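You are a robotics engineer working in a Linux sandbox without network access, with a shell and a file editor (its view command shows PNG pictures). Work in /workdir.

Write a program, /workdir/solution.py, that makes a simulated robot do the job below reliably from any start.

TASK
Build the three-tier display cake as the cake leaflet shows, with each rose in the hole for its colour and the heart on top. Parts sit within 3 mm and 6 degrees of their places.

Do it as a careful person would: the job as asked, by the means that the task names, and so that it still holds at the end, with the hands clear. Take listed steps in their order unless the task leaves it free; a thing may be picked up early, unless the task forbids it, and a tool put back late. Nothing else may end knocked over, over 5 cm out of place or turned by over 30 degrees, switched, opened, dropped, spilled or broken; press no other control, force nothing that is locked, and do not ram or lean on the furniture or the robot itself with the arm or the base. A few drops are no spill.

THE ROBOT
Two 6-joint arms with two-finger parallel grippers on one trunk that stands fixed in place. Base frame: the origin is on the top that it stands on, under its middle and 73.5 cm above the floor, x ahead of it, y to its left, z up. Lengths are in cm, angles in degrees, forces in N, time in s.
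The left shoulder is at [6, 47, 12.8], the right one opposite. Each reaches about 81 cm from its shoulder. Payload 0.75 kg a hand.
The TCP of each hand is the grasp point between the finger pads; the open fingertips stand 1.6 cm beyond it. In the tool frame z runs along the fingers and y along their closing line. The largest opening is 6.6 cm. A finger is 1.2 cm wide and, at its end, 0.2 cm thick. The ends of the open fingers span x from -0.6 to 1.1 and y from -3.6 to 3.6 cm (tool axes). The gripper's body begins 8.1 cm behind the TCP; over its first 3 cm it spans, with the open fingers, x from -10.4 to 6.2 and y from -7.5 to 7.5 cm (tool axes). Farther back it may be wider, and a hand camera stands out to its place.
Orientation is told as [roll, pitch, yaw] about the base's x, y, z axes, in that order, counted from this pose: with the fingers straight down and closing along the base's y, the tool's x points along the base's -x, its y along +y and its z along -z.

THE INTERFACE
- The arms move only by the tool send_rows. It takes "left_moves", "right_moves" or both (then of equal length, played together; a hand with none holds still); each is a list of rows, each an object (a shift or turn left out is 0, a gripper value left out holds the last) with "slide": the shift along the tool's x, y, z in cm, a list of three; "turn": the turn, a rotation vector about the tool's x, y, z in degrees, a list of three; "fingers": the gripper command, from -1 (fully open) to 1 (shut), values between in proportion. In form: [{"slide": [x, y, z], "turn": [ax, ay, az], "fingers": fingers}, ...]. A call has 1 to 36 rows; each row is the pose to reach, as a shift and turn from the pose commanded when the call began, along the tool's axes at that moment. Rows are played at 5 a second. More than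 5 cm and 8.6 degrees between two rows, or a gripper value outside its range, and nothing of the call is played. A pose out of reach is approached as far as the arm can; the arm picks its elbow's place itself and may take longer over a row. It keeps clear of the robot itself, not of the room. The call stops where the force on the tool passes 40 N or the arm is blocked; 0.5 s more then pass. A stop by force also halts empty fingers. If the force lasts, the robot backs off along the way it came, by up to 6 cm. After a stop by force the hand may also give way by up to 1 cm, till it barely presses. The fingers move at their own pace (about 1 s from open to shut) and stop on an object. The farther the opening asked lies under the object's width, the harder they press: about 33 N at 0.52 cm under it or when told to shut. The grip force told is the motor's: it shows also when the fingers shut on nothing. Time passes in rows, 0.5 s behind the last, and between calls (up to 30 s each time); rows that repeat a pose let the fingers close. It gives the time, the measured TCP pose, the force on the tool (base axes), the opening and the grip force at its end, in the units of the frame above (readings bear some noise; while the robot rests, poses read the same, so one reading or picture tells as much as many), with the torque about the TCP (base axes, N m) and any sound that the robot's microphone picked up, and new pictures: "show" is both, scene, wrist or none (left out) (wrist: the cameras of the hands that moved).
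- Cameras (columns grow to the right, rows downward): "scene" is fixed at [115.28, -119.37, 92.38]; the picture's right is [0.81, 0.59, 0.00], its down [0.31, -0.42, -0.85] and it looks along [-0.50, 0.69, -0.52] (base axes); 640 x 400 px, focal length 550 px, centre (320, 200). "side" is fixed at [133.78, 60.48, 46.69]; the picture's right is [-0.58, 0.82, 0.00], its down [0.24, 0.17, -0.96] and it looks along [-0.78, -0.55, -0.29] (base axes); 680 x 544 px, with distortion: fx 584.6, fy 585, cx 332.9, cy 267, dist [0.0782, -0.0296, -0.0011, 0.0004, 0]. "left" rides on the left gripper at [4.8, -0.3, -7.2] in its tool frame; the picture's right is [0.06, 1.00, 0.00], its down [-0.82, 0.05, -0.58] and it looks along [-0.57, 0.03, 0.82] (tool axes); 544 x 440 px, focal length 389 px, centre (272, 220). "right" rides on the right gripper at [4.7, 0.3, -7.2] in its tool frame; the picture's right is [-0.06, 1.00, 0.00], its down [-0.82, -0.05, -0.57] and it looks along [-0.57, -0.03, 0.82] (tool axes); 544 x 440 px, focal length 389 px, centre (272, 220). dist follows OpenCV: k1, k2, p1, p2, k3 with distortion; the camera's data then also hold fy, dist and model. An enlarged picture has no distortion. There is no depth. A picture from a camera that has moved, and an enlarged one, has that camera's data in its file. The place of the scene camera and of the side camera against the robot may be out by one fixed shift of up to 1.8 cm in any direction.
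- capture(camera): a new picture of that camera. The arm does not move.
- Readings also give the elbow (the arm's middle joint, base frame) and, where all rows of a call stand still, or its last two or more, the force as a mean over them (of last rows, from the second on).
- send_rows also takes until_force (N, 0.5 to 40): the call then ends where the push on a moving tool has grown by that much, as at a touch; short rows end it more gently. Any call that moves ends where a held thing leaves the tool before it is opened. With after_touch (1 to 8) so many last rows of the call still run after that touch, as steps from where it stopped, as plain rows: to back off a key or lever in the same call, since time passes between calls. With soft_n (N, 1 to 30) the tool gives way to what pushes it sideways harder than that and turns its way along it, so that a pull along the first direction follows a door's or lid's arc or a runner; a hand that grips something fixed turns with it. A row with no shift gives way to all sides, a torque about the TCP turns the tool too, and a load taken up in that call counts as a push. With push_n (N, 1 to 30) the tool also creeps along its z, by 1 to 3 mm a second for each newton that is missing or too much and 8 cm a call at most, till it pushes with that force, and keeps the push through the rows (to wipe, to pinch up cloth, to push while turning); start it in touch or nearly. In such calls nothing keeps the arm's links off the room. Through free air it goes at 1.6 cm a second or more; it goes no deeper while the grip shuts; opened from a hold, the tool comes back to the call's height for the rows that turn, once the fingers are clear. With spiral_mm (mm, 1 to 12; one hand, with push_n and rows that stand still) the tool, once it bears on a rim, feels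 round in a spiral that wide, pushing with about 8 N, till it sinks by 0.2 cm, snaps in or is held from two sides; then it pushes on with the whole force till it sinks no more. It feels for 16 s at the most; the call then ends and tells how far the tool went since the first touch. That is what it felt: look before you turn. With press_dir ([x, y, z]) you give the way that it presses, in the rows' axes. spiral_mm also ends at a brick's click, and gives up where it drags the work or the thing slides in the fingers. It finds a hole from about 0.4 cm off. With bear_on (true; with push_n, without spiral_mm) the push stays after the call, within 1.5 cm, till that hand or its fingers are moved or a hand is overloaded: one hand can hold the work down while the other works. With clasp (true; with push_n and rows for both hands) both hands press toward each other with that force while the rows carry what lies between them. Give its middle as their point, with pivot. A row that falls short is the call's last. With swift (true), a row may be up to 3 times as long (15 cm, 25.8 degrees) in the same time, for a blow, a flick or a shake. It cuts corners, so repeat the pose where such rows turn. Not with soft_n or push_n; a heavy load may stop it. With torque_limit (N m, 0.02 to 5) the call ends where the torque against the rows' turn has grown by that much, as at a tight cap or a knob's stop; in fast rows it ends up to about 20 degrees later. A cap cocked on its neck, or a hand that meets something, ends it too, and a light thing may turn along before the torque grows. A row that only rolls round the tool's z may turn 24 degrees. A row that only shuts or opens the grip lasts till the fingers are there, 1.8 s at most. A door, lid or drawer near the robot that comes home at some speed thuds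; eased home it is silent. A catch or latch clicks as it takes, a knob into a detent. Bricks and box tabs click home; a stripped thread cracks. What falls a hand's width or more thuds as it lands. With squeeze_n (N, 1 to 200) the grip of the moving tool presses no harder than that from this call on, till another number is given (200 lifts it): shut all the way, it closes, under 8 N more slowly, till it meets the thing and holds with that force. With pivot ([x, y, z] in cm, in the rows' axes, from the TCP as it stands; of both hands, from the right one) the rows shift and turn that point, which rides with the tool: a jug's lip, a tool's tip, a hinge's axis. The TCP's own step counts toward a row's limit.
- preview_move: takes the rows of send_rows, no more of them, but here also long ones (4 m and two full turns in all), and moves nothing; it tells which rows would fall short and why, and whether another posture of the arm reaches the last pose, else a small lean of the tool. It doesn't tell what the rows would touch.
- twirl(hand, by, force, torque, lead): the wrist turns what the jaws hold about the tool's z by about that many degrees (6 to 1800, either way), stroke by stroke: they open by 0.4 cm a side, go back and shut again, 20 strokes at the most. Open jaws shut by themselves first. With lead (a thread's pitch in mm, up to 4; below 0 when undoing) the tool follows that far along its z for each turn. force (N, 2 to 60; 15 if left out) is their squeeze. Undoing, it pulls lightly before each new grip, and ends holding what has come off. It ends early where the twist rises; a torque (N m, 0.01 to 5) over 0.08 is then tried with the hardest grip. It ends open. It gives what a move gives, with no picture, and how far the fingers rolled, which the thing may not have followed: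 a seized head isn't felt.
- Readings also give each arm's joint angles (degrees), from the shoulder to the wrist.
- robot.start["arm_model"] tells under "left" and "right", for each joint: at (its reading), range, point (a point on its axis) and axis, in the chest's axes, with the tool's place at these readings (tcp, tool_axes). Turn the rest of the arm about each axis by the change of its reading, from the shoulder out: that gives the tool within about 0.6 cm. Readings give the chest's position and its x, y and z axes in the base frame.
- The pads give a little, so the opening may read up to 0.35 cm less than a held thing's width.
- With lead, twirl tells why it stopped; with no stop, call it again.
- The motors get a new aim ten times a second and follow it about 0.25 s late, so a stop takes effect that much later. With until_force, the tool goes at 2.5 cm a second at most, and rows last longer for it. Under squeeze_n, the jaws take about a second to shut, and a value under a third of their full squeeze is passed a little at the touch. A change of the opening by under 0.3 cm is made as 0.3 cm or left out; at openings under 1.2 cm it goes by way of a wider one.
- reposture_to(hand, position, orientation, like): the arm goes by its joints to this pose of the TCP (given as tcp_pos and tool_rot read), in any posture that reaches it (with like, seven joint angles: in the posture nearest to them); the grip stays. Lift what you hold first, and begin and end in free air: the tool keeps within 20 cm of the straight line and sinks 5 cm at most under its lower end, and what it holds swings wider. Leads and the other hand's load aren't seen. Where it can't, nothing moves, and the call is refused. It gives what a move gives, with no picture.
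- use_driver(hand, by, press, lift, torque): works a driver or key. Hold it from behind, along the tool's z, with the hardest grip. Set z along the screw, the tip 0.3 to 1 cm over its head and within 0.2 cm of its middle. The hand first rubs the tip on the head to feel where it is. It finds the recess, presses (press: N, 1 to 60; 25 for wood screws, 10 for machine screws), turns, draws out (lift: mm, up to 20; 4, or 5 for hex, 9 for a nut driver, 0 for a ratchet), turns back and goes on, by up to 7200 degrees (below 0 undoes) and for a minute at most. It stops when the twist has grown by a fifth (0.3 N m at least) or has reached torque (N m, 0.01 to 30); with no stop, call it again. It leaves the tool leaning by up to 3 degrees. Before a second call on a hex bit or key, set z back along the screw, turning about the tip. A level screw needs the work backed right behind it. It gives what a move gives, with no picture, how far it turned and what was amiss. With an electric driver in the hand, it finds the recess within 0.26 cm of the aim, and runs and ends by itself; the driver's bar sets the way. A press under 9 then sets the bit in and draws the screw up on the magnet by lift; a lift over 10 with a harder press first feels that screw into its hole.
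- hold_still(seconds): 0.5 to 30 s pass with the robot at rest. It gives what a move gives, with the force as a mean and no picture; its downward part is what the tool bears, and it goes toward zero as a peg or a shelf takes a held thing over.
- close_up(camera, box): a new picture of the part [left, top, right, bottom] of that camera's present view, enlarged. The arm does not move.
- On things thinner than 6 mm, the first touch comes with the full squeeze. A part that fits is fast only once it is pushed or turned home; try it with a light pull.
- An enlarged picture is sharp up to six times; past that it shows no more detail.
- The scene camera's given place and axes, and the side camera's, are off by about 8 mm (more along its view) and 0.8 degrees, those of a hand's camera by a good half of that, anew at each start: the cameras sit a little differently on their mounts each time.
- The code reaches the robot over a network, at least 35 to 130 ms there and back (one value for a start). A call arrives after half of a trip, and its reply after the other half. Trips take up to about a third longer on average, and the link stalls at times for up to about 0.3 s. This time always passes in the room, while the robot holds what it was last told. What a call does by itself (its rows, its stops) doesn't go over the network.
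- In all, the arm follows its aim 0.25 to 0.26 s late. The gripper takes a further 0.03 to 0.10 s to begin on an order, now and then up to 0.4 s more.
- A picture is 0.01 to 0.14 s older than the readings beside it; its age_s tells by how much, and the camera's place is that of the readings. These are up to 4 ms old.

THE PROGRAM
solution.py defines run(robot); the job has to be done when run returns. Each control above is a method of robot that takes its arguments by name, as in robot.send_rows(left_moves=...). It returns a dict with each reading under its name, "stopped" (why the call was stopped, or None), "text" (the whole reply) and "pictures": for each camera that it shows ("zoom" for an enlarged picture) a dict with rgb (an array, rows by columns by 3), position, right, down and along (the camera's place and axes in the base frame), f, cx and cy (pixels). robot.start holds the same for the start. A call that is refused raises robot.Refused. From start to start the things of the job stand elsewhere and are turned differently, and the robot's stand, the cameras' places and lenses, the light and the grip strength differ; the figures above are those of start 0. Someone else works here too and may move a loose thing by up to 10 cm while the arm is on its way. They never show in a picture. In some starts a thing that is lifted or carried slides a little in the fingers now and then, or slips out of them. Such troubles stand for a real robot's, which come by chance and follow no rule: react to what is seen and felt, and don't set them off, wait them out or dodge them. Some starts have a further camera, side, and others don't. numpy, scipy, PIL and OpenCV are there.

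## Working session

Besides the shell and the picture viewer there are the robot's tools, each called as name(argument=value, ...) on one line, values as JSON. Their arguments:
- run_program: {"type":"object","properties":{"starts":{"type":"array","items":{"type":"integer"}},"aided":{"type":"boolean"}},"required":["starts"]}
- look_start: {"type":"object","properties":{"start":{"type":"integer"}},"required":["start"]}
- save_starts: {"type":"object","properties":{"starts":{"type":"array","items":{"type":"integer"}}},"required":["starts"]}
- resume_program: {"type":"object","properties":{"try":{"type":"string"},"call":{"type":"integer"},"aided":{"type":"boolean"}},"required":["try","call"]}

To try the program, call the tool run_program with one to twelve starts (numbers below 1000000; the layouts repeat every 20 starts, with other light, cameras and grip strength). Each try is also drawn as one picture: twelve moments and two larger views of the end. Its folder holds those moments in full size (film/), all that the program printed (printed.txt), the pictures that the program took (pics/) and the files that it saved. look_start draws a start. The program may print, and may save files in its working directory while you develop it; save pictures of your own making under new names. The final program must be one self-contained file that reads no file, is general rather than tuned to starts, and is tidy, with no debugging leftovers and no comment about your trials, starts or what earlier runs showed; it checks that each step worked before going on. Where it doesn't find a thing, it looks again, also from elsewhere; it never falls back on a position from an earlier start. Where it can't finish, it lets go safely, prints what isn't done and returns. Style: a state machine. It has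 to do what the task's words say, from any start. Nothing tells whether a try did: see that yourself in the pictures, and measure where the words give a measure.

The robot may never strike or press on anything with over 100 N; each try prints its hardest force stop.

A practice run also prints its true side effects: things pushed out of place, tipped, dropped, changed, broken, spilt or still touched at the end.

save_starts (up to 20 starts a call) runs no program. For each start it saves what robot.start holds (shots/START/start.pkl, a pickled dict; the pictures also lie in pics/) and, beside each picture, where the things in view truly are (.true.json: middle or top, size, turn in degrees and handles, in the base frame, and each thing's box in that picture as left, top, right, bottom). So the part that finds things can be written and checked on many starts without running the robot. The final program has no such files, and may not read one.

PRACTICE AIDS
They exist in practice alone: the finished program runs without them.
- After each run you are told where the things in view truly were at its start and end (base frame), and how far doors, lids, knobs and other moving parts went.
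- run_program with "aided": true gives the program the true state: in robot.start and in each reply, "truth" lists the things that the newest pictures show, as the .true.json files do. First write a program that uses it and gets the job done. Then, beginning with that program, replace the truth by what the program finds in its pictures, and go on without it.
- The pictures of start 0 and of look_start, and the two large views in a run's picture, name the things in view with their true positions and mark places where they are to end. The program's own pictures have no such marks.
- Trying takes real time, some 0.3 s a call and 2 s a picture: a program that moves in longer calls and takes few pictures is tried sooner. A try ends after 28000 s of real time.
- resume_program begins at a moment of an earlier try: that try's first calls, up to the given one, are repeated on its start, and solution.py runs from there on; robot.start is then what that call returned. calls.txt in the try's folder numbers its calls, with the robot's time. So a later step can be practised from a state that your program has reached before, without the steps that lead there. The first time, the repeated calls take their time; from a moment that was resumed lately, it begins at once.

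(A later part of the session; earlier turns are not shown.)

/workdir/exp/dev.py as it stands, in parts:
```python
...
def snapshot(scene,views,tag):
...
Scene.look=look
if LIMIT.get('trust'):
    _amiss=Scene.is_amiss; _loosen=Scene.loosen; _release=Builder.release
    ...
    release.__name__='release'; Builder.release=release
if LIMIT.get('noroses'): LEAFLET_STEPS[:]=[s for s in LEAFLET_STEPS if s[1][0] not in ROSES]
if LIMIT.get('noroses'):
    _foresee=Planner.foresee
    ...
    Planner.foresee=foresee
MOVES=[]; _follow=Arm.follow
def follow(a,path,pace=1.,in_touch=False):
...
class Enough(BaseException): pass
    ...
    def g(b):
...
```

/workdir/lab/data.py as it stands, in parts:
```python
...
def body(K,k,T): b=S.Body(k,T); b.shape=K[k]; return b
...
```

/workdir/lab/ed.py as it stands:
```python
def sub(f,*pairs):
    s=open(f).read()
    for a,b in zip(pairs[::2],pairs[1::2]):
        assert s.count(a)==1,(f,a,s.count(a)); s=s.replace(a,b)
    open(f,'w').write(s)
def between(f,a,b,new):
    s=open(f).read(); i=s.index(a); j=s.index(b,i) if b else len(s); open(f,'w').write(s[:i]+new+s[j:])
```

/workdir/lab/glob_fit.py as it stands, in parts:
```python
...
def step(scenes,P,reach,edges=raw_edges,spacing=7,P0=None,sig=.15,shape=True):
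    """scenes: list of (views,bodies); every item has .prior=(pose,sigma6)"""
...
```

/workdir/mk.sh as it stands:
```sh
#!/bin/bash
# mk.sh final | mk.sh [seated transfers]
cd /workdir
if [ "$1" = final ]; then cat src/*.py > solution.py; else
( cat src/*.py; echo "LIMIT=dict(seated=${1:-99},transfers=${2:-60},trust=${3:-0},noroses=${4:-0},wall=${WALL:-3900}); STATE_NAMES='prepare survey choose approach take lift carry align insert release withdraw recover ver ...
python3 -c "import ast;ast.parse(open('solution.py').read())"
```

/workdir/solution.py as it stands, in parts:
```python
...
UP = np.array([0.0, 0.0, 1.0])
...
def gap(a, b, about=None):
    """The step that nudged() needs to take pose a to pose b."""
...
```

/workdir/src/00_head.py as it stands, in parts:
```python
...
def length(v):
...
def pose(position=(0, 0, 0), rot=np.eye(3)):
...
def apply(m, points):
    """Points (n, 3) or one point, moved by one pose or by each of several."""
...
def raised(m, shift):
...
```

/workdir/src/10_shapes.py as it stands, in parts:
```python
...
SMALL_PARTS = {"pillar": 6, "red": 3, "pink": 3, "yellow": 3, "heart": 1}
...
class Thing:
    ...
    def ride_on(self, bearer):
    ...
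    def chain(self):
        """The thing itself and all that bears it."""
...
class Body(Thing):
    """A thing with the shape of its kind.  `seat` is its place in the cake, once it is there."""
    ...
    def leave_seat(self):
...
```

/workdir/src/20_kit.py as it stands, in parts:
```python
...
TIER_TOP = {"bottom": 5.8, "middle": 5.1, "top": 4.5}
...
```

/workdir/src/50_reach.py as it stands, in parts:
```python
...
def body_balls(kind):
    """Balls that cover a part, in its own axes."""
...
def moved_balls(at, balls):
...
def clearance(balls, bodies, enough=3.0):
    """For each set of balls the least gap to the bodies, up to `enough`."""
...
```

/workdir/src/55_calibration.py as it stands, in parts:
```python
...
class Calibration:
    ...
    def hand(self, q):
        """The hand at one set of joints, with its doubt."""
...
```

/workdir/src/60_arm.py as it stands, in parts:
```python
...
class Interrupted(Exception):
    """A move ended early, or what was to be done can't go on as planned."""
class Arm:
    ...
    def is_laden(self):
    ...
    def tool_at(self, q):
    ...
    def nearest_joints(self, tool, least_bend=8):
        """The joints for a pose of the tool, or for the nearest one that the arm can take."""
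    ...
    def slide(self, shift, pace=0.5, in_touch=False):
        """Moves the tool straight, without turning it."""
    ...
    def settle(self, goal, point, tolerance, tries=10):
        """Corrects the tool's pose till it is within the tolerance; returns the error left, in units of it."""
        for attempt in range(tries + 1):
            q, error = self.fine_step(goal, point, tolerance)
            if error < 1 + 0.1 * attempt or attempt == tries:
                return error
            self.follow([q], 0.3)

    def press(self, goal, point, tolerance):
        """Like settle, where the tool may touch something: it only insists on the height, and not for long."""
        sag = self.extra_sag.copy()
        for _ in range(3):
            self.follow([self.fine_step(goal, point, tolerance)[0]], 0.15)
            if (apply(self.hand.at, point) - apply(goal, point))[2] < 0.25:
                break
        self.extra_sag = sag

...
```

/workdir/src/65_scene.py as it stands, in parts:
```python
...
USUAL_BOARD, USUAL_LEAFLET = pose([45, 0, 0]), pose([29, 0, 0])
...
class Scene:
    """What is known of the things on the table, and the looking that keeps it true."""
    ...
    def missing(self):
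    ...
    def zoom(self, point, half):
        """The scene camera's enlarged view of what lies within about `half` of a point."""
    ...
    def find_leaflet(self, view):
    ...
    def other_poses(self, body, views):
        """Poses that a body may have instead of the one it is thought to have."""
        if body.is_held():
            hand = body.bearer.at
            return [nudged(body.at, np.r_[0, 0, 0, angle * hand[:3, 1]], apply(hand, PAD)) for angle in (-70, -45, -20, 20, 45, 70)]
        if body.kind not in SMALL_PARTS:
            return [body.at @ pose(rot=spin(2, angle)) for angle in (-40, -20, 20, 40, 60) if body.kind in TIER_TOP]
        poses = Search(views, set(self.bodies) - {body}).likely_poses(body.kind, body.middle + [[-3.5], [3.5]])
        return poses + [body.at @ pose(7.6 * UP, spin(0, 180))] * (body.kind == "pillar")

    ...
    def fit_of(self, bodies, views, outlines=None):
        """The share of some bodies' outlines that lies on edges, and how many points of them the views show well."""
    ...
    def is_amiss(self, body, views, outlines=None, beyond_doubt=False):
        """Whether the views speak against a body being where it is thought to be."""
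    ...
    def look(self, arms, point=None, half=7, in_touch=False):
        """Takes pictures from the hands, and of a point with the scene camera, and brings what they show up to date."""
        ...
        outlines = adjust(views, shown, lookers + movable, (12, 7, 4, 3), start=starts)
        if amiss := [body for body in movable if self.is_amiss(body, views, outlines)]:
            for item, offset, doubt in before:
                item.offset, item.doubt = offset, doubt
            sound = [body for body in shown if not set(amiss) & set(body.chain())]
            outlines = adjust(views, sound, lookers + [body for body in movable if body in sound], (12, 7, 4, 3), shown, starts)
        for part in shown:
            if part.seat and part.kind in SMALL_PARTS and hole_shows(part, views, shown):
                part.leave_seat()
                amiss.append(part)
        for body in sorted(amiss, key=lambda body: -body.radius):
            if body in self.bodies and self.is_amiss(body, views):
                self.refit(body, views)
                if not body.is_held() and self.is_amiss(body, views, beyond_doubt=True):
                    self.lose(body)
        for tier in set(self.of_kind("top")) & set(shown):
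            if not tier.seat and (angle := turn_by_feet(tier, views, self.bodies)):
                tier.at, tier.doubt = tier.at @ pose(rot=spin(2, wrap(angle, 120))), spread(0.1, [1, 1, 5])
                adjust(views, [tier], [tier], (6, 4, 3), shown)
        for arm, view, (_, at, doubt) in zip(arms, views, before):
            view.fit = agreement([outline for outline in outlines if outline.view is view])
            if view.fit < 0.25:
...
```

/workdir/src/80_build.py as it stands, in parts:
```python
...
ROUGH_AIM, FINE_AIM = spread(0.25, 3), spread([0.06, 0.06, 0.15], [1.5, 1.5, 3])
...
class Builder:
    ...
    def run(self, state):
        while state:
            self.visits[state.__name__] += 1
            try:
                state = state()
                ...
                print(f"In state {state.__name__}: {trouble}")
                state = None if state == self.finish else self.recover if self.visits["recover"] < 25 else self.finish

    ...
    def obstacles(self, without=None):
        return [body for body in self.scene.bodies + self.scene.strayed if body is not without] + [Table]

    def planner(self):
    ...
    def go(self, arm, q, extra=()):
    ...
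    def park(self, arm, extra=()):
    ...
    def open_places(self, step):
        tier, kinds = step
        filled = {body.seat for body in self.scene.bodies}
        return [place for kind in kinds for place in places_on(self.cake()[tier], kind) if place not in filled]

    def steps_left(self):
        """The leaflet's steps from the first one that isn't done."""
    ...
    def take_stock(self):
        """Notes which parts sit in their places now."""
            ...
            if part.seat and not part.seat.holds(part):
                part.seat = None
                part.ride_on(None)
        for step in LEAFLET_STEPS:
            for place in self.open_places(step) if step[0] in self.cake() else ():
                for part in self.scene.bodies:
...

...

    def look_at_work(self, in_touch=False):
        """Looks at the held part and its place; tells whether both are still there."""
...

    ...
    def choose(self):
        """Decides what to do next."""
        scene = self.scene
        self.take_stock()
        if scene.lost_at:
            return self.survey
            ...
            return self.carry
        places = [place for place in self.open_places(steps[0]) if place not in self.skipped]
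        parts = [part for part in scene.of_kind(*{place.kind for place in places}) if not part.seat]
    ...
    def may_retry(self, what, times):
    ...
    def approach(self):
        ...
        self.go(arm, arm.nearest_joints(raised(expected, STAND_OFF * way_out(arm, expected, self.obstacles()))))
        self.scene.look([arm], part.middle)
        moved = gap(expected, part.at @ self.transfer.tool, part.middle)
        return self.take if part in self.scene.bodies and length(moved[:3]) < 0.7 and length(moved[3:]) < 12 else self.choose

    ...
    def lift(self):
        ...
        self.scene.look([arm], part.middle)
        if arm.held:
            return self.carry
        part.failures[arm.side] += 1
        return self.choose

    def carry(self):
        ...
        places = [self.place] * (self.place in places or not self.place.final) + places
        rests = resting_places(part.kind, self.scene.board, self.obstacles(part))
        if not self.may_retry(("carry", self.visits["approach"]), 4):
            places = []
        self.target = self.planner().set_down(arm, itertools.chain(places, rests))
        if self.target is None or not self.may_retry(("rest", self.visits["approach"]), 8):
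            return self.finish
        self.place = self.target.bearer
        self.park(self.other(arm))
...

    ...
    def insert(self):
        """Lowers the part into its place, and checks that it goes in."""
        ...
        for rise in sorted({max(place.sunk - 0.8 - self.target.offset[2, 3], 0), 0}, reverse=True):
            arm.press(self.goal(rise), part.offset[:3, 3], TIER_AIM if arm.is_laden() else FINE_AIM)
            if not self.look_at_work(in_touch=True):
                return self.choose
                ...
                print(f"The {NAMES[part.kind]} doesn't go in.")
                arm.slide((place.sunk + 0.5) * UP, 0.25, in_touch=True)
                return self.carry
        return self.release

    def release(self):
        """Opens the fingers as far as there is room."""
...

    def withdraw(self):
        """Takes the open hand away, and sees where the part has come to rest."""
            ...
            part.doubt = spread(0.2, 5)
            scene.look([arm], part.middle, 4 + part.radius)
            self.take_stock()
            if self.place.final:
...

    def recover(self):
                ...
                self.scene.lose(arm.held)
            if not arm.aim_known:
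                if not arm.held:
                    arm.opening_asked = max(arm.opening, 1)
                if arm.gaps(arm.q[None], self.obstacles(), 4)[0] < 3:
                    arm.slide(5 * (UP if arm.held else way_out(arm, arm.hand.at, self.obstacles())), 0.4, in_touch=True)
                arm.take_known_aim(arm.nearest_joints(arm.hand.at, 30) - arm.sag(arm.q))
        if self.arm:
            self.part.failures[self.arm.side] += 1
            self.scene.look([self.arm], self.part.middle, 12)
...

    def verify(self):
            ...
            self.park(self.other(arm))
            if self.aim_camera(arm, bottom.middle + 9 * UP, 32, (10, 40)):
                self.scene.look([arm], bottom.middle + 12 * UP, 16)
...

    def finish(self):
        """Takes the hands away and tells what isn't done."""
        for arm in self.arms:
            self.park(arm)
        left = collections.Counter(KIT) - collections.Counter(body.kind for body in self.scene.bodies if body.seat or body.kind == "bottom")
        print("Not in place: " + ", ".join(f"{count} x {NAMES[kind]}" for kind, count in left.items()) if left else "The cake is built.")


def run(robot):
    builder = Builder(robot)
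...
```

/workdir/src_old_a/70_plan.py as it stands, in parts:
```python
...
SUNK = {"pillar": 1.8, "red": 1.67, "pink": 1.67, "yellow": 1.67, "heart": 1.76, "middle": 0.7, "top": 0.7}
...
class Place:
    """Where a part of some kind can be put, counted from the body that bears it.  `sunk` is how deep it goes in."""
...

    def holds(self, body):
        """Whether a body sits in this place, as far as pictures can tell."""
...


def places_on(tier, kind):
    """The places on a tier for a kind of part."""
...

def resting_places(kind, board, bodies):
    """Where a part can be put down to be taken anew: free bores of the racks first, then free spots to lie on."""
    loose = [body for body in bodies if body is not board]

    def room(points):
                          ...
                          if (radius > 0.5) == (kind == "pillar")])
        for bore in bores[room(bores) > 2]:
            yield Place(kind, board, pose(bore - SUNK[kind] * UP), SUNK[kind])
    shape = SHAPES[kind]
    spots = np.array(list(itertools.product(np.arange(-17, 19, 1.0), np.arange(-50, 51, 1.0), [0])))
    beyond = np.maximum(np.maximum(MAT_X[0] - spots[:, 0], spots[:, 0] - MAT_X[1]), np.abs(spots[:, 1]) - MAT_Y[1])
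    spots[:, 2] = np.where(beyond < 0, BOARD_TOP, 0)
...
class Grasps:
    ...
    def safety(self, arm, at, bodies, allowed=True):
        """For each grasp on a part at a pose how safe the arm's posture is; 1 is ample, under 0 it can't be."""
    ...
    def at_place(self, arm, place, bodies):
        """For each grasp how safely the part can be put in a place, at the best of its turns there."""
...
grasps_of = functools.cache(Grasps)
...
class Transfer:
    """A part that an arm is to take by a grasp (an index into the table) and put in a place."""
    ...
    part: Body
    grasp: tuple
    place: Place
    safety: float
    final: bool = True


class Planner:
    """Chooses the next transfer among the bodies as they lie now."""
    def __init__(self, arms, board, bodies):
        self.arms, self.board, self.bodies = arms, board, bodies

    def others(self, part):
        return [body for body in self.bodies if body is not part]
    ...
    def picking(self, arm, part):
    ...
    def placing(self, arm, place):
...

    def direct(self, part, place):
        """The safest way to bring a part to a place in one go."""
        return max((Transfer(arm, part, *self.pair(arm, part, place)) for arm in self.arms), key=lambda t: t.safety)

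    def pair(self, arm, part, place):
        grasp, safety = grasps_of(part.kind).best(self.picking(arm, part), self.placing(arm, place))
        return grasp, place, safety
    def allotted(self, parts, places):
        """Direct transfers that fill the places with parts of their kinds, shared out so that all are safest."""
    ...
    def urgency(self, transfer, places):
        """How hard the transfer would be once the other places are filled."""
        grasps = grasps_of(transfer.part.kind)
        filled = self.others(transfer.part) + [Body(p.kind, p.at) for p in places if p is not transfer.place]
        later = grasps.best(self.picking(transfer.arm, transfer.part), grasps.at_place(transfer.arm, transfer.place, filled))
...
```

```bash
cd /workdir && cat > /tmp/e1.py <<'EOF'
import sys; sys.path.insert(0,'lab')
from ed import *
sub('src/70_plan.py',
"TILTS = (-120, -100, -80, -67, -60, -53, -45, -35,","TILTS = (-120, -100, -80, -66, -57, -54, -45, -35,",
'''    def direct(self, part, place):
        """The safest way to bring a part to a place in one go."""
        best = grasps_of(part.kind).best
        return max((Transfer(arm, part, place, *best(self.picking(arm, part), self.placing(arm, place))) for arm in self.arms),
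                   key=lambda transfer: transfer.safety)
''','''    def is_blocked(self, part, place):
        """Whether another loose part lies where this one is to go."""
        balls = moved_balls(raised(place.at, place.sunk * UP), body_balls(part.kind))
        return clearance(balls[None], set(self.loose) - {part}, 1)[0] < 0.3

    def direct(self, part, place):
        """The safest way to bring a part to a place in one go."""
        best, free = grasps_of(part.kind).best, not self.is_blocked(part, place)
        return max(Transfer(arm, part, place, *best(self.picking(arm, part), free * self.placing(arm, place))) for arm in self.arms)
''',
'''    grasp: tuple
    safety: float

''','''    grasp: tuple
    safety: float

    def __lt__(self, other):
        return self.safety < other.safety

''',
'''        self.arms, self.board, self.bodies = arms, board, bodies
''','''        self.arms, self.board, self.bodies = arms, board, bodies
        self.loose = [body for body in bodies if body.kind in SUNK and not body.seat]
''',
'''        filled = self.others(transfer.part) + [Body(p.kind, p.at) for p in places if p is not transfer.place]''',
'''        filled = self.others(transfer.part) + [place.filled() for place in places if place is not transfer.place]''',
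'''    def holds(self, body):''','''    def filled(self):
        """A part as it will sit here."""
        part = Body(self.kind, self.at)
        part.seat = self
        return part

    def holds(self, body):''')
between('src/70_plan.py','    def detour(self','    def set_down(self','''    def aside(self, part, onward=lambda rest: 1.0, enough=1.0, later=()):
        """The safest transfer to a resting place, or None.  `onward` tells how safely the part can go on from there."""
        grasps, others, best = grasps_of(part.kind), self.others(part), None
        takers = [arm for arm in self.arms if self.picking(arm, part).max() > 0]
        enough = min(enough, max(self.picking(arm, part).max() for arm in self.arms) - 0.1)
        for rest in resting_places(part, self.board, others + list(later)) if takers else ():
            first = max(Transfer(arm, part, rest, *grasps.best(self.picking(arm, part), grasps.at_place(arm, rest, others)))
                        for arm in takers)
            if first.safety > (best.safety if best else 0):
                first.safety = min(first.safety, onward(rest))
                best = first if first.safety > (best.safety if best else 0) else best
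            if best and best.safety >= enough:
                break
        return best

    def detour(self, part, place, then):
        """A transfer to a resting place from which the part can go on to its place, among the bodies of a later plan."""
        grasps, later = grasps_of(part.kind), then.others(part)
        givers = [arm for arm in self.arms if then.placing(arm, place).max() > 0]

        def onward(rest):
            return max(grasps.best(grasps.safety(arm, rest.at, later, grasps.allowed), then.placing(arm, place))[1] for arm in givers)

        return givers and self.aside(part, onward, min(1, max(then.placing(arm, place).max() for arm in givers) - 0.1), later)

    def clearing(self, parts, places):
        """A transfer that takes a loose part out of the way between the other parts and their places, or None."""
        for other in self.loose:
            rest = [part for part in parts if part is not other]
            if any(length(thing.middle - other.middle) < other.radius + 9 for thing in rest + places):
                then = Planner(self.arms, self.board, self.others(other))
                if any(transfer.safety > 0.35 for transfer in then.allotted(rest, places)) and (transfer := self.aside(other)):
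                    return transfer
        return None

    def choose(self, parts, places):
        """The next transfer toward filling the places, or None."""
        transfers, indirect = self.allotted(parts, places), None
        for needed in (0.7, 0.35, 0.02) if transfers else ():
            if safe := [transfer for transfer in transfers if transfer.safety >= needed]:
                return max(safe, key=lambda transfer: self.urgency(transfer, places))
            if indirect is None:
                pairs = {part: place for part in parts for place in places if place.kind == part.kind}
                pairs |= {transfer.part: transfer.place for transfer in transfers}
                indirect = [self.detour(part, place, self) for part, place in pairs.items() if not self.is_blocked(part, place)]
                indirect = [transfer for transfer in indirect + [self.clearing(parts, places)] if transfer]
            if indirect and max(indirect).safety >= max(needed, max(transfers).safety + 0.2 * (max(transfers).safety > 0)):
                return max(indirect)
        return None

    def foresee(self, steps, tiers):
        """A transfer that fetches a part early which the growing cake would put out of reach, or None.

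        `steps` are the leaflet's steps that are left, `tiers` the tiers that are in the cake.
        """
        cake, tiers = [body for body in self.bodies if body not in self.loose], dict(tiers)
        for index, (tier, kinds) in enumerate(steps):
            places = [place for kind in kinds for place in places_on(tiers[tier], kind)]
            later = {kind for _, others in steps[index + 1:] for kind in others} - set(kinds)
            then = Planner(self.arms, self.board, cake + [part for part in self.loose if part.kind in later])
            for transfer in then.allotted(self.loose, places) if index else ():
                detour = transfer.safety < 0.6 and self.detour(transfer.part, transfer.place, then)
                if detour and detour.safety > max(transfer.safety + 0.25 * (transfer.safety > 0), 0.02):
                    return detour
            placed = [place.filled() for place in places]
            cake, tiers = cake + placed, tiers | {body.kind: body for body in placed}
        return None

''')
sub('src/70_plan.py',
'''def resting_places(kind, board, bodies):
    """Where a part can be put down to be taken anew: free bores of the racks first, then free spots to lie on."""
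    loose = [body for body in bodies if body.kind not in ("table", "board")]
''','''def resting_places(part, board, bodies):
    """Where a part can be put down to be taken anew: free bores of the racks first, then free spots to lie on."""
    kind, loose = part.kind, [body for body in bodies if body.kind not in ("table", "board")]
''',
'''        for bore in bores[room(bores) > 2]:
            yield Place(kind, board, pose(bore - SUNK[kind] * UP), SUNK[kind])
''','''        for bore in bores[room(bores) > 2]:
            place = Place(kind, board, pose(bore - SUNK[kind] * UP), SUNK[kind])
            if part.failures[place.key] < 2:
                yield place
''',
'''        self.kind, self.sunk, self.final = kind, sunk, bearer.kind in TIER_TOP
''','''        self.kind, self.sunk, self.final = kind, sunk, bearer.kind in TIER_TOP
        self.key = bearer.kind, *offset[:2, 3].round()
''')
sub('src/60_arm.py',
'''            if error < 1 + 0.1 * attempt or attempt == tries:
                return error
''','''            if error < 1 + 0.1 * attempt or attempt == tries:
                return error
            if attempt > 2 and length(apply(self.tool_at(self.nearest_joints(goal)), point) - apply(self.hand.at, point)) > 0.8:
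                raise Interrupted(f"something holds the {self.side} hand up")
''',
'''    def press(self, goal, point, tolerance):
        """Like settle, where the tool may touch something: it only insists on the height, and not for long."""
        sag = self.extra_sag.copy()
        for _ in range(3):
''','''    def press(self, goal, point, tolerance, tries):
        """Like settle, where the tool may touch something: it only insists on the height, and not for long."""
        sag = self.extra_sag.copy()
        for _ in range(tries):
''')
sub('src/65_scene.py',
'''            if body in self.bodies and self.is_amiss(body, views):
                self.refit(body, views)
''','''            if body.kind == "leaflet":
                self.find_leaflet(self.zoom(USUAL_BOARD[:3, 3], 42))
            elif body in self.bodies and self.is_amiss(body, views):
                self.refit(body, views)
''',
'''(-40, -20, 20, 40, 60) if body.kind in TIER_TOP]''','''(-40, -20, 20, 40, 60)]''')
sub('src/80_build.py',
'''        return [body for body in self.scene.bodies + self.scene.strayed if body is not without] + [Table]''',
'''        return [body for body in self.scene.bodies + self.scene.strayed if without not in body.chain()] + [Table]''',
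'''        tier, kinds = step
        filled = {body.seat for body in self.scene.bodies}
        return [place for kind in kinds for place in places_on(self.cake()[tier], kind) if place not in filled]
''','''        tier, filled = self.cake().get(step[0]), {body.seat for body in self.scene.bodies}
        return [place for kind in step[1] if tier for place in places_on(tier, kind) if place not in filled]
''',
'''                part.seat = None
                part.ride_on(None)
''','''                part.leave_seat()
''',
'''self.open_places(step) if step[0] in self.cake() else ():''','''self.open_places(step):''',
'''        self.scene.look([arm], part.middle)
        moved = gap(expected''','''        self.examine(part)
        moved = gap(expected''',
'''    def look_at_work(self''','''    def examine(self, part):
        """Looks at a part from where the hand is, and tries whether another pose fits it better."""
        views = self.scene.look([self.arm], part.middle, 4 + part.radius)
        if part in self.scene.bodies and part.kind in SMALL_PARTS:
            self.scene.refit(part, views)

    def look_at_work(self''',
'''        if arm.held:
            return self.carry
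        part.failures[arm.side] += 1
        return self.choose
''','''        part.failures[arm.side] += not arm.held
        return self.choose
''',
'''        rests = resting_places(part.kind, self.scene.board, self.obstacles(part))
        if not self.may_retry(("carry", self.visits["approach"]), 4):
            places = []
        self.target = self.planner().set_down(arm, itertools.chain(places, rests))
        if self.target is None or not self.may_retry(("rest", self.visits["approach"]), 8):
            return self.finish
''','''        rests = resting_places(part, self.scene.board, self.obstacles(part))
        if not self.may_retry(("carry", self.visits["approach"]), 4 if self.place.final else 2):
            places = []
        self.target = self.planner().set_down(arm, itertools.chain(places, rests))
        if self.target is None or not self.may_retry(("rest", self.visits["approach"]), 10):
            return self.lower
        part.failures[arm.side] += self.place.final and not self.target.bearer.final
''',
'''TIER_AIM if arm.is_laden() else FINE_AIM)
            if not self.look''','''TIER_AIM if arm.is_laden() else FINE_AIM, 2 if rise else 3)
            if not self.look''',
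'''                arm.slide((place.sunk + 0.5) * UP, 0.25, in_touch=True)
''','''                part.failures[place.key] += 1
                arm.slide((place.sunk + 0.5) * UP, 0.25, in_touch=True)
''',
'''    def release(self):''','''    def lower(self):
        """Lowers a part for which there is no place, till it touches what is under it."""
        arm, part = self.arm, self.part
        drops = np.arange(0, 40, 0.2)
        tools = np.array([raised(arm.hand.at, -drop * UP) for drop in drops])
        gaps = arm.gaps(arm.nearest_joints(tools), self.obstacles(), 1)
        arm.slide(-drops[np.argmax(gaps < 0.2)] * UP, 0.25, in_touch=True)
        part.failures[arm.side] += 1
        self.target = None
        return self.release

    def release(self):''',
'''            scene.look([arm], part.middle, 4 + part.radius)
            self.take_stock()''','''            self.examine(part)
            self.take_stock()''',
'''            if not arm.aim_known:
                if not arm.held:
                    arm.opening_asked = max(arm.opening, 1)
                if arm.gaps(arm.q[None], self.obstacles(), 4)[0] < 3:
                    arm.slide(5 * (UP if arm.held else way_out(arm, arm.hand.at, self.obstacles())), 0.4, in_touch=True)
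                arm.take''','''            if not arm.held:
                arm.opening_asked = max(arm.opening, 1)
            if arm.gaps(arm.q[None], self.obstacles(), 4)[0] < 3:
                arm.extra_sag = np.zeros(6)
                arm.slide(5 * (UP if arm.held else way_out(arm, arm.hand.at, self.obstacles())), 0.4, in_touch=True)
            if not arm.aim_known:
                arm.take''',
'''bottom.middle + 9 * UP, 32, (10, 40)):''','''bottom.middle + 9 * UP, 28, (10, 45), bottom):''',
'''        """Takes the hands away and tells what isn't done."""
        for arm in self.arms:
            self.park(arm)
''','''        """Lets go, takes the hands away and tells what isn't done."""
        if self.arm and self.arm.held and self.may_retry("let go", 1):
            self.lower()
            self.release()
            self.withdraw()
''',
'''if left else "The cake is built.")
''','''if left else "The cake is built.")
        for arm in self.arms:
            self.park(arm)
''')
sub('exp/dev.py',"release withdraw recover" if 0 else "if LIMIT.get('trust'):","if 0:")
EOF
python3 /tmp/e1.py && python3 - <<'EOF'
import re
s=open('/workdir/exp/dev.py').read()
i=s.index("if 0:"); j=s.index("if LIMIT.get('noroses'): LEAF")
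s=s[:i]+'''_refit=Scene.refit
def refit(s,body,views,*a):
    at=body.at; t=time.process_time(); f0=s.fit_of([body],views)[0]; _refit(s,body,views,*a); g=gap(at,body.at,body.middle)
    if length(g)>1e-6:
        print('   REFIT',body.kind,'d %.2f %.0f fit %.2f -> %.2f cpu %.1f'%(length(g[:3]),length(g[3:]),f0,s.fit_of([body],views)[0],time.process_time()-t),[v.n for v in views])
        if DEV['state'] in('approach','withdraw') and LOOKS and LOOKS[-1]['n']==views[-1].n: del LOOKS[-len(views):]; snapshot(s,views,DEV['state'])
Scene.refit=refit
'''+s[j:]
i=s.index("if LIMIT.get('noroses'):\n"); j=s.index("MOVES=[]")
s=s[:i]+s[j:]
open('/workdir/exp/dev.py','w').write(s)
EOF
sed -i 's/nudge inspect press/nudge inspect lower/' mk.sh; ./mk.sh 99 30 0 0; cat lab/lib.py | head -30; cat lab/fit_run.py | head -20
```

```text
import os
os.environ.setdefault('OPENBLAS_NUM_THREADS','1')
import sys,types,glob,json,pickle,numpy as np,cv2
sys.path.insert(0,'/workdir/lab')
np.set_printoptions(linewidth=200,suppress=True,precision=2)
def module(pat='/workdir/src/*.py'):
    S=types.ModuleType('sol'); sys.modules['sol']=S
    for f in sorted(glob.glob(pat)): exec(compile(open(f).read(),f,'exec'),S.__dict__)
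    return S
S=module()
def load(f):
    j=json.load(open(f.replace('.png','.json'))); j['rgb']=cv2.imread(f)[...,::-1].copy(); v=S.View(j); v.name=f; v.told=v.at.copy(); v.j=j; return v
def wr(f,im): cv2.imwrite(f if '/' in f else '/workdir/v/'+f,np.ascontiguousarray(im[...,::-1]))
def grid(ims,cols):
    h=max(i.shape[0] for i in ims); w=max(i.shape[1] for i in ims)
    ims=[np.pad(i,((0,h-i.shape[0]),(0,w-i.shape[1]),(0,0))) for i in ims]
    ims+=[0*ims[0]]*(-len(ims)%cols)
    return np.vstack([np.hstack(ims[i:i+cols]) for i in range(0,len(ims),cols)])
def overlay(v,bodies,k=1,crop=None,text=None,spacing=2.5):
    im=cv2.resize(v.rgb,None,fx=k,fy=k,interpolation=cv2.INTER_CUBIC)
    pts=[o.found for o in S.outlines_of([v],bodies,bodies,spacing)]+[S.Outline(b,v,(),spacing).found for b in v.screens() if isinstance(b,S.Body)]
    for p in pts:
        for x,y in p: cv2.circle(im,(int((x+.5)*k*16-8),int((y+.5)*k*16-8)),12,(0,255,255),-1,cv2.LINE_AA,4)
    if crop is not None: x0,y0,x1,y1=[max(0,int(c*k)) for c in crop]; im=im[y0:y1,x0:x1].copy()
    cv2.putText(im,text or getattr(v,'name','')[-16:],(3,14),0,.5,(0,0,255),2)
    return im
def raw_edges(o,reach):
    v=o.view
    if not len(o.own): return o
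    px=v.project(S.apply(o.body.at,o.own))
"""fits cameras and bodies of collected runs -> lab/fits/RUN.pkl"""
from label import *
import time
FM=pickle.load(open('/workdir/lab/fing.pkl','rb'))[1]
def things(t): return (t['things'] if isinstance(t,dict) else t) or []
def arm_mask(v):
    for side in('left','right'):
        if side!=v.cam: v.obstacles.append(S.Cloud(arm_balls(v.reading,side,.3)))
def fit_cam(v,B,at,doubt,extra=()):
    best=None
    for n in range(2+len(extra)):
        v.at,v.doubt=at,doubt
        st=S.rough_camera(v,B) if n==0 else at if n==1 else extra[n-2]
        O=S.adjust([v],B,[v],(14,9,6,4,3),start=[st]); a=S.agreement(O)
        if best is None or a>best[0]: best=a,v.at,v.doubt
        if a>.62: break
    v.a,v.at,v.doubt=best; return v.a
def fit_run(r):
    s=int(r.split('start')[1]); V=[v for v in views_of(r) if not v.distorted and not(v.i==0 and v.cam in('left','right'))]
    for v in V: arm_mask(v)
```

```bash
cd /workdir && cat > /tmp/e2.py <<'EOF'
import sys; sys.path.insert(0,'lab')
from ed import *
between('src/80_build.py','''        scene = self.scene
        self.take_stock()
        if scene.lost_at:''','''        places = [place for place in self.open_places(steps[0]) if place not in self.skipped]''','''        scene, holding = self.scene, self.arm and self.arm.held
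        self.take_stock()
        if self.visits["approach"] > 70 or self.visits["recover"] > 25:
            return self.lower if holding else self.finish
        if "bottom" in scene.missing() and self.may_retry("bottom tier", 4):
            return self.survey
        if holding:
            return self.carry
        if scene.lost_at:
            return self.survey
        if "bottom" in scene.missing():
            return self.finish
        if not (steps := self.steps_left()):
            return self.verify
''')
sub('src/80_build.py','''        """Lets go, takes the hands away and tells what isn't done."""
        if self.arm and self.arm.held and self.may_retry("let go", 1):
            self.lower()
            self.release()
            self.withdraw()
''','''        """Tells what isn't done, and takes the hands away."""
''',
'''self.recover if self.visits["recover"] < 25 else self.finish''','''self.recover if self.visits["recover"] < 32 else self.finish''')
EOF
python3 /tmp/e2.py; ./mk.sh 99 30 0 0; cd lab; timeout 560 python3 p1.py 0 1 2 3 4 5 6 7 19
```

```text
0 !*LredL140:0.7 pilR50:1.4 pilR43:2.0 pilR-35:1.5 pinR43:1.9 redL82:1.2 redR36:1.9 redR50:1.9 pinL50:1.9 pinR62:1.7 midL50:2.0 pilR75:0.9 pilR50:1.1 pilR43:1.3 yelL43:1.3/-20 yelR36:1.5/-20 yelR43:1.9 topL50:2.0 [missing] t32
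1 pilR50:2.0 pilR43:2.0 pilR50:2.0 pinR50:1.6 redL50:1.9 redR75:1.9 pinL50:1.9 redR36:1.9 pinR50:1.9 midL50:2.0 pilR-45:0.7 pilR50:2.0 pilR50:1.8 yelL36:1.5/-20 yelL50:1.9 yelR50:1.9 topL50:2.0 [missing] t30
10 !*LyelR140:0.7 pilR50:2.0 pilR50:2.0 pilR68:1.9 pinL43:1.2 pinR50:1.9 redR75:1.9 redL50:1.9 redR50:1.9 *RpilR56:1.0 pinR75:1.2/20 midL50:2.0 pilR56:1.2 pilR50:1.3 pilR50:2.0 yelR50:0.9 yelL68:1.5 [missing] topL50:2.0 [missing] t18
22 !*LheaL120:1.0 pilR50:2.0 pilR50:2.0 pilR50:2.0 redR50:1.7 redL43:1.9 redR27:1.8/20 pinR50:1.7 pinL50:1.9 [NONE [('pink', [68.0, -1.0, 3.0], [0.0, -0.0, 1.0])] [[61.0, 3.0, 5.0]]] midL50:2.0 pilR56:1.8 pilR50:1.9 pilR50:2.0 yelR90:0.7 yelR43:1.3/-20 yelL43:1.3/-20 topL50:2.0 heaL62:2.0 t22
26 pilR50:2.0 pilR50:2.0 pilR50:2.0 pinR50:1.6 redL50:1.9 redR90:1.1 pinL50:1.9 redR43:1.9 pinR43:1.9 midL50:2.0 pilL50:1.9 pilR50:2.0 pilR50:2.0 yelR27:1.1 yelL50:1.9 yelR50:1.9 topL50:2.0 heaL62:1.2 t32
27 pilR50:2.0 pilR50:2.0 pilR43:2.0 pinR50:1.4 redL50:1.9 redR50:1.9 pinL56:1.4 redR36:1.9 pinR50:1.7 midL50:2.0 pilR50:2.0 pilR50:2.0 pilR50:2.0 yelR27:1.1 yelL50:1.9 yelR50:1.9 topL50:2.0 heaL105:1.3 t32
3 pilR50:2.0 pilL50:2.0 pilR50:2.0 pinR56:0.7 redR56:1.9 redL27:1.5/20 redR50:1.9 pinR50:1.9 pinL50:1.9 midL50:2.0 pilR68:1.4 pilL50:1.7 pilR50:2.0 yelR43:1.9 yelL50:1.9 yelR50:0.4/20 topL56:1.9 heaL105:1.0 t20
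4 pilR50:2.0 pilR43:2.0 pilR43:2.0 pinR50:1.6 redL50:1.9 redR50:1.9 pinL43:1.9 redR43:1.8 pinR50:1.9 midL50:2.0 pilR50:1.7 pilR50:2.0 pilR50:2.0 yelR90:1.2 yelL50:1.9 yelR43:1.9 topL50:2.0 heaL105:0.8/-45 t33
19 !*LredR140:0.7 !*RheaL-57:0.3/-45 pilR50:2.0 pilR50:2.0 pilR50:2.0 redR43:1.9 pinR50:1.2 redL43:1.9 redR62:1.6 pinL50:1.9 pinR50:1.9 midL50:2.0 pilR50:2.0 pilR50:2.0 pilR50:2.0 yelR27:1.1 yelL50:1.9 yelR50:1.9 topL50:2.0 heaL50:2.0 t38
```

```bash
cd /workdir; cat /tmp/l2a.log /tmp/l2b.log; ls -la data v/d18*; ps aux | grep l2.py | head -3; cat lab/l2.py
```

```text
/workdir/runs/018_start101 147 pictures; held: {'pillar': (48, 0.87, 0)}
/workdir/runs/018_start103 227 pictures; held: {'pillar': (59, 0.84, 0), 'pink': (4, 0.51, 0)}
/workdir/runs/018_start111 206 pictures; held: {'pillar': (53, 0.82, 0), 'pink': (4, 0.51, 0)}
/workdir/runs/018_start108 127 pictures; held: {'pillar': (34, 0.79, 0)}
/workdir/runs/018_start113 166 pictures; held: {'pillar': (41, 0.8, 0)}
/workdir/runs/018_start114 204 pictures; held: {'pillar': (54, 0.81, 0), 'yellow': (4, 0.47, 0)}
data:
total 147596
drwxr-xr-x  2 agent agent     4096 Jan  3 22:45 .
drwxr-xr-x 13 agent agent     4096 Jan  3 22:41 ..
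-rw-r--r--  1 agent agent 35090096 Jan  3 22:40 d18a_0.bin
-rw-r--r--  1 agent agent   464313 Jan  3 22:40 d18a_0.idx
-rw-r--r--  1 agent agent 35028082 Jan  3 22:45 d18a_1.bin
-rw-r--r--  1 agent agent   472553 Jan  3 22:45 d18a_1.idx
-rw-r--r--  1 agent agent  3181540 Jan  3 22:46 d18a_2.bin
-rw-r--r--  1 agent agent 35050669 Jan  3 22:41 d18b_0.bin
-rw-r--r--  1 agent agent   505902 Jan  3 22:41 d18b_0.idx
-rw-r--r--  1 agent agent 35038723 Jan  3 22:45 d18b_1.bin
-rw-r--r--  1 agent agent   410173 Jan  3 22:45 d18b_1.idx
-rw-r--r--  1 agent agent  5859248 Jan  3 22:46 d18b_2.bin
agent     2111  0.0  0.0   4320  2600 ?        S    22:46   0:00 grep l2.py
"""labels the pictures of state-machine runs: l2.py name run ...   (aided runs: the truth corrects beliefs)"""
from see import *
from label import render,ball_mask,Writer,blend
KIND={'bottom tier':'bottom','middle tier':'middle','pillar':'pillar','red rose':'red','pink rose':'pink','yellow rose':'yellow'}
MID=dict(bottom=2.9,middle=3.7,pillar=3.25,red=1.85,pink=1.85,yellow=1.85)
seek=S.Outline.seek
def use_raw(on): S.Outline.seek=raw_edges if on else seek
def centre(b): return S.apply(b.at,[0,0,MID[b.kind]])
def placed(b,c,axis): R=S.turn_onto(b.axis,axis)@b.at[:3,:3]; return S.pose(c-R[:,2]*MID[b.kind],R)
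def with_tilt(axis,tilt,closing=None):
    """axes with the true tilt, nearest first"""
    A=S.heading(np.arange(0,360,2.))*np.sin(np.radians(tilt))+np.cos(np.radians(tilt))*S.UP
    return A[np.argmin(S.angle_between(A,axis))]
def raw_ag(V,b,B): return S.agreement([o.seek(3) for o in S.outlines_of(V,[b],B)])
def process(run,Wt,ims,keep=1.):
    F=files(run); K=pickle.load(open(run+'/looks.pkl','rb')); L={d['n']:d for d in pickle.load(open(run+'/log.pkl','rb'))}; rng=np.random.default_rng(0); use_raw(1)
    d=[(x[1][:3,3]-L[k['n']]['truth'][0]['centre'])[:2] for k in K for x in k['bodies'] if x[0]=='bottom' and L[k['n']].get('truth') and L[k['n']]['truth'][0]['name']=='bottom tier']
    G=np.r_[np.median(d[8:50],0),0]; groups=[]; first=next((k for k in K if any(x[0]=='pillar' for x in k['bodies'])),K[-1])
    for k in K:
        k['early']=k['n']<first['n']
        if k['early']: k['bodies']=first['bodies']
    for k in K:
        if groups and k['n']==groups[-1][-1]['n']+1 and groups[-1][-1]['cam']!='zoom': groups[-1].append(k)
        else: groups.append([k])
    known={}; n=0; stats=[]; lastpose={}
    for g in groups:
        k=g[-1]
        if not any(x[0]=='pillar' for x in k['bodies']) or not k['early'] and rng.random()>keep*min(1,CAP.get(k['tag'],99)/sum(x[-1]['tag']==k['tag'] for x in groups)): continue
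        V=[view_of(x,F[x['n']])[0] for x in g]; B=view_of(k,F[k['n']])[1]; T={}
        for x in g:
            for t in L[x['n']].get('truth',[]): T[t['name'],tuple(t['centre'])]=t
        T=list(T.values()) if len(T)<=16 else L[k['n']]['truth']; masks=[]; unsure=[]
        for b in B: b.doubt=S.spread(.04,.8 if b.kind in S.SMALL_PARTS else .2); b.t=None
        for kind in MID:
            ts=[t for t in T if KIND[t['name']]==kind]; bs=[b for b in B if b.kind==kind]
            if not ts: continue
            C=np.array([t['centre'] for t in ts])+G; pair={}
            if bs:
                D=S.cdist(C,[centre(b) for b in bs]); pair={i:j for i,j in zip(*S.linear_sum_assignment(np.minimum(D,3))) if D[i,j]<2.5}
            for i,t in enumerate(ts):
                key=kind,tuple(t['centre']),t['tilt'],t['yaw']
                if i in pair: b=bs[pair[i]]
                else: b=S.Body(kind,S.pose(C[i])); b.state=''; b.doubt=S.spread(.04,.8); B.append(b)
                b.t=t; b.key=key; off=S.length(centre(b)-C[i]); dt=abs(S.angle_between(b.axis,S.UP)-t['tilt'])
                if kind in('bottom','middle'):
                    if off>.15 or dt>1.2 or abs(S.wrap(S.bearing(b.at[:3,0])-t['yaw']+90,120))>1.5:
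                        b.at=S.pose(rot=S.spin(2,t['yaw']-90)) if t['tilt']<1 or i not in pair else S.pose(rot=S.spin(2,S.wrap(t['yaw']-90-S.bearing(b.at[:3,0]),120))@b.at[:3,:3])
                        b.at=placed(b,C[i],with_tilt(b.axis,t['tilt'])); b.doubt=S.spread(.06,[.5+.3*t['tilt']]*2+[.5]); unsure+=[b]*(t['tilt']>3 and i not in pair)
                elif key in known: b.at=known[key]
                elif t['tilt'] in(0,180) or (i in pair and off<.6 and dt<(4 if t['tilt']<8 else 10) and b.state!='held'):
                    b.at=placed(b,C[i] if off>.09 else centre(b),with_tilt(b.axis,t['tilt']))
                elif any(v.may_show(b) and v.f/S.length(v.eye-C[i])>8 for v in V) or i not in pair:
                    A=S.heading(np.arange(0,360,3.))*np.sin(np.radians(t['tilt']))+np.cos(np.radians(t['tilt']))*S.UP
                    if b.state=='held' and i in pair:
                        y=V[0].at[:3,0]; m=np.abs(A@y); A=[with_tilt(b.axis,t['tilt'])]+list(A[(m<=np.roll(m,1))&(m<np.roll(m,-1))])
                        if t['tilt']<2: A=A[:1]
                    else: A=[with_tilt(b.axis,t['tilt'])]+list(A[::int(np.clip(900/max(min(t['tilt'],180-t['tilt']),1),10,60))])
                    res=[]
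                    for a in A:
                        b.at=placed(b,C[i],a); b.doubt=S.spread(.05,1.5 if b.state=='held' else 6); at=b.at
                        S.adjust(V,[b],[b],(7,4),B); res.append((raw_ag(V,b,B)-.02*abs(S.angle_between(b.axis,S.UP)-t['tilt'])-.5*S.length(centre(b)-C[i]),len(res),b.at))
                    b.at=max(res)[2]; b.doubt=S.spread(.03,.8)
                    if i not in pair or b.state!='held' and dt>=4: unsure.append(b)
            if kind!='yellow' or len(ts)==3: B=[b for b in B if b.kind!=kind or b.t or len(ts)<S.KIT[kind]]
        near=[b for b in B if any(v.may_show(b) for v in V)]
        if k['tag'] in('survey','verify','inspect'):
            for v in V: v.doubt=S.spread(.3,.6) if v.f<420 else S.spread(.1,.1)
            use_raw(0); S.adjust(V,B,V,(10,6,4)); use_raw(1)
        for b in near:
            if b.kind=='leaflet': b.doubt=S.flat_spread(.3,.5)
            elif b.kind=='board': b.doubt=S.flat_spread(.08,.1)
            elif not b.t: b.doubt=S.spread(.1,2.5 if b.kind in S.SMALL_PARTS else 1)
        for v in V: v.doubt=S.spread(.05,.15) if v.f<420 else S.spread(.03,.02)
        O=S.adjust(V,B,V+near,(5,3))
        bad=[]
        for b in near:
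            o=[o for o in O if o.body is b]; a=S.agreement(o); cnt=sum(len(x.own) for x in o)
            lim=dict(pillar=.42,heart=.4,top=.3).get(b.kind,.2) if (b in unsure or not b.t) and not(b.state=='seat' and b.kind in S.ROSES) else dict(pillar=.3).get(b.kind,.12) if b.state=='held' else 0
            if b.kind not in('leaflet','board') and (a<lim and (cnt>12 or b in unsure)): bad.append(b)
            elif b.t and b.state!='held' and b in unsure: known[b.key]=b.at
            if b.state=='held': stats.append((b.kind,a,b in bad))
        for v,x in zip(V,g):
            raw=S.agreement([o for o in O if o.view is v])
            if raw<.3 or (x['cam']=='zoom' and k['tag'] in('take','lift','align','insert') and rng.random()<.4): continue
            v.obstacles=[b for b in v.obstacles if b.kind!='arm']; l,far,idx=render(v,B)
            m=ball_mask(v,[[*b.middle,b.shape.radius+.5] for b in bad],np.where(l==S.FINGER,far,far+1.5))
            for c in x['clouds']: m|=ball_mask(v,c+[0,0,0,1.3],far)
            if x['cam']=='zoom':
                for kind,at in x['fingers']: m|=ball_mask(v,[[*S.apply(at,[0,(1 if '+' in kind else -1)*(.1+.25*z),1.2-z]),.9+.4*z] for z in(0,1,2,3.5,5)],far)&((l==S.FINGER)|(cv2.dilate((l==S.FINGER).astype(np.uint8),np.ones((9,9)))>0))&(cv2.erode((l==S.FINGER).astype(np.uint8),np.ones((7,7)))==0)
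            top=[b for b in B if b.kind=='top' and b.state!='seat']
            if top and v.may_show(top[0]):
                feet=[o for o in O if o.body is top[0]]; fm=np.concatenate([o.matched()[(o.inner==S.FOOT)|(o.outer==S.FOOT)] for o in feet]+[[]])
                if len(fm)<8 or fm.mean()<.45: m|=ball_mask(v,[[*S.apply(top[0].at,p+[0,0,.3]),1] for p in 2.9*S.heading(np.arange(0,360,20))],far)&~np.isin(l,(S.ICING,S.TRIM,S.KNOB,S.PLATE,S.FINGER))
            fam=[]
            for kind,count in S.KIT.items():
                if sum(b.kind==kind and b not in bad for b in B)<count and (kind in('yellow','heart','top') or len(T)<16): fam+={'heart':[S.RED,S.HEART,S.PIN],'top':[S.ICING,S.TRIM,S.KNOB,S.PLATE]}.get(kind) or S.SHAPES[kind].labels
            if fam:
                p=cv2.resize(v.chances[...,sorted(set(fam))].sum(2),l.shape[::-1])>.5; p&=~(cv2.dilate(np.isin(l,fam).astype(np.uint8),np.ones((7,7)))>0)&np.isin(l,(S.OTHER,S.MAT,S.RACK,S.LEAFLET))
                ys,xs=np.nonzero(p); d=v.rays(np.column_stack([xs,ys])); q=v.eye+d*((v.eye[2]-2)/np.maximum(-d[:,2],1e-3))[:,None]; p[ys,xs]=(q[:,0]>15)&(q[:,0]<78)&(np.abs(q[:,1])<58)
                p=cv2.morphologyEx(p.astype(np.uint8),cv2.MORPH_OPEN,np.ones((4,4))); m|=cv2.dilate(p,cv2.getStructuringElement(cv2.MORPH_ELLIPSE,(41,41)))>0
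            l[m]=255; Wt.add(v.rgb,l,'%s %d %s %s'%(run.split('/')[-1],x['n'],k['tag'],x['cam'])); n+=1
            if rng.random()<SHOW: im=blend(v.rgb,l); e=cv2.morphologyEx(l,cv2.MORPH_GRADIENT,np.ones((2,2)))>0; im=np.where((l==255)[...,None],v.rgb//3,v.rgb); im[e]=(0,255,255); cv2.putText(im,'%s %d'%(run[-7:],x['n']),(3,16),0,.6,(0,0,255),2); ims.append(im[:,:544])
    print(run,n,'pictures; held:',{k:(len(a),round(float(np.median([x[1] for x in a])),2),sum(x[2] for x in a)) for k in S.KIT for a in[[s for s in stats if s[0]==k]] if a},flush=True)
SHOW=.08; CAP=dict(survey=60,align=16,insert=26,carry=18,take=16)
if __name__=='__main__':
    import time; Wt=Writer(sys.argv[1]); ims=[]; t=time.time(); o=dict(a.split('=') for a in sys.argv[2:] if '=' in a); SHOW=float(o.get('show',.04))
    for r in sys.argv[2:]:
        if '=' not in r: process(rundir(r),Wt,ims,float(o.get('keep',1)))
    Wt.close(); print(time.time()-t)
    for i in range(0,len(ims),12): wr('%s_%d.png'%(sys.argv[1],i//12),grid(ims[i:i+12],4))ls: cannot access 'v/d18*': No such file or directory
```

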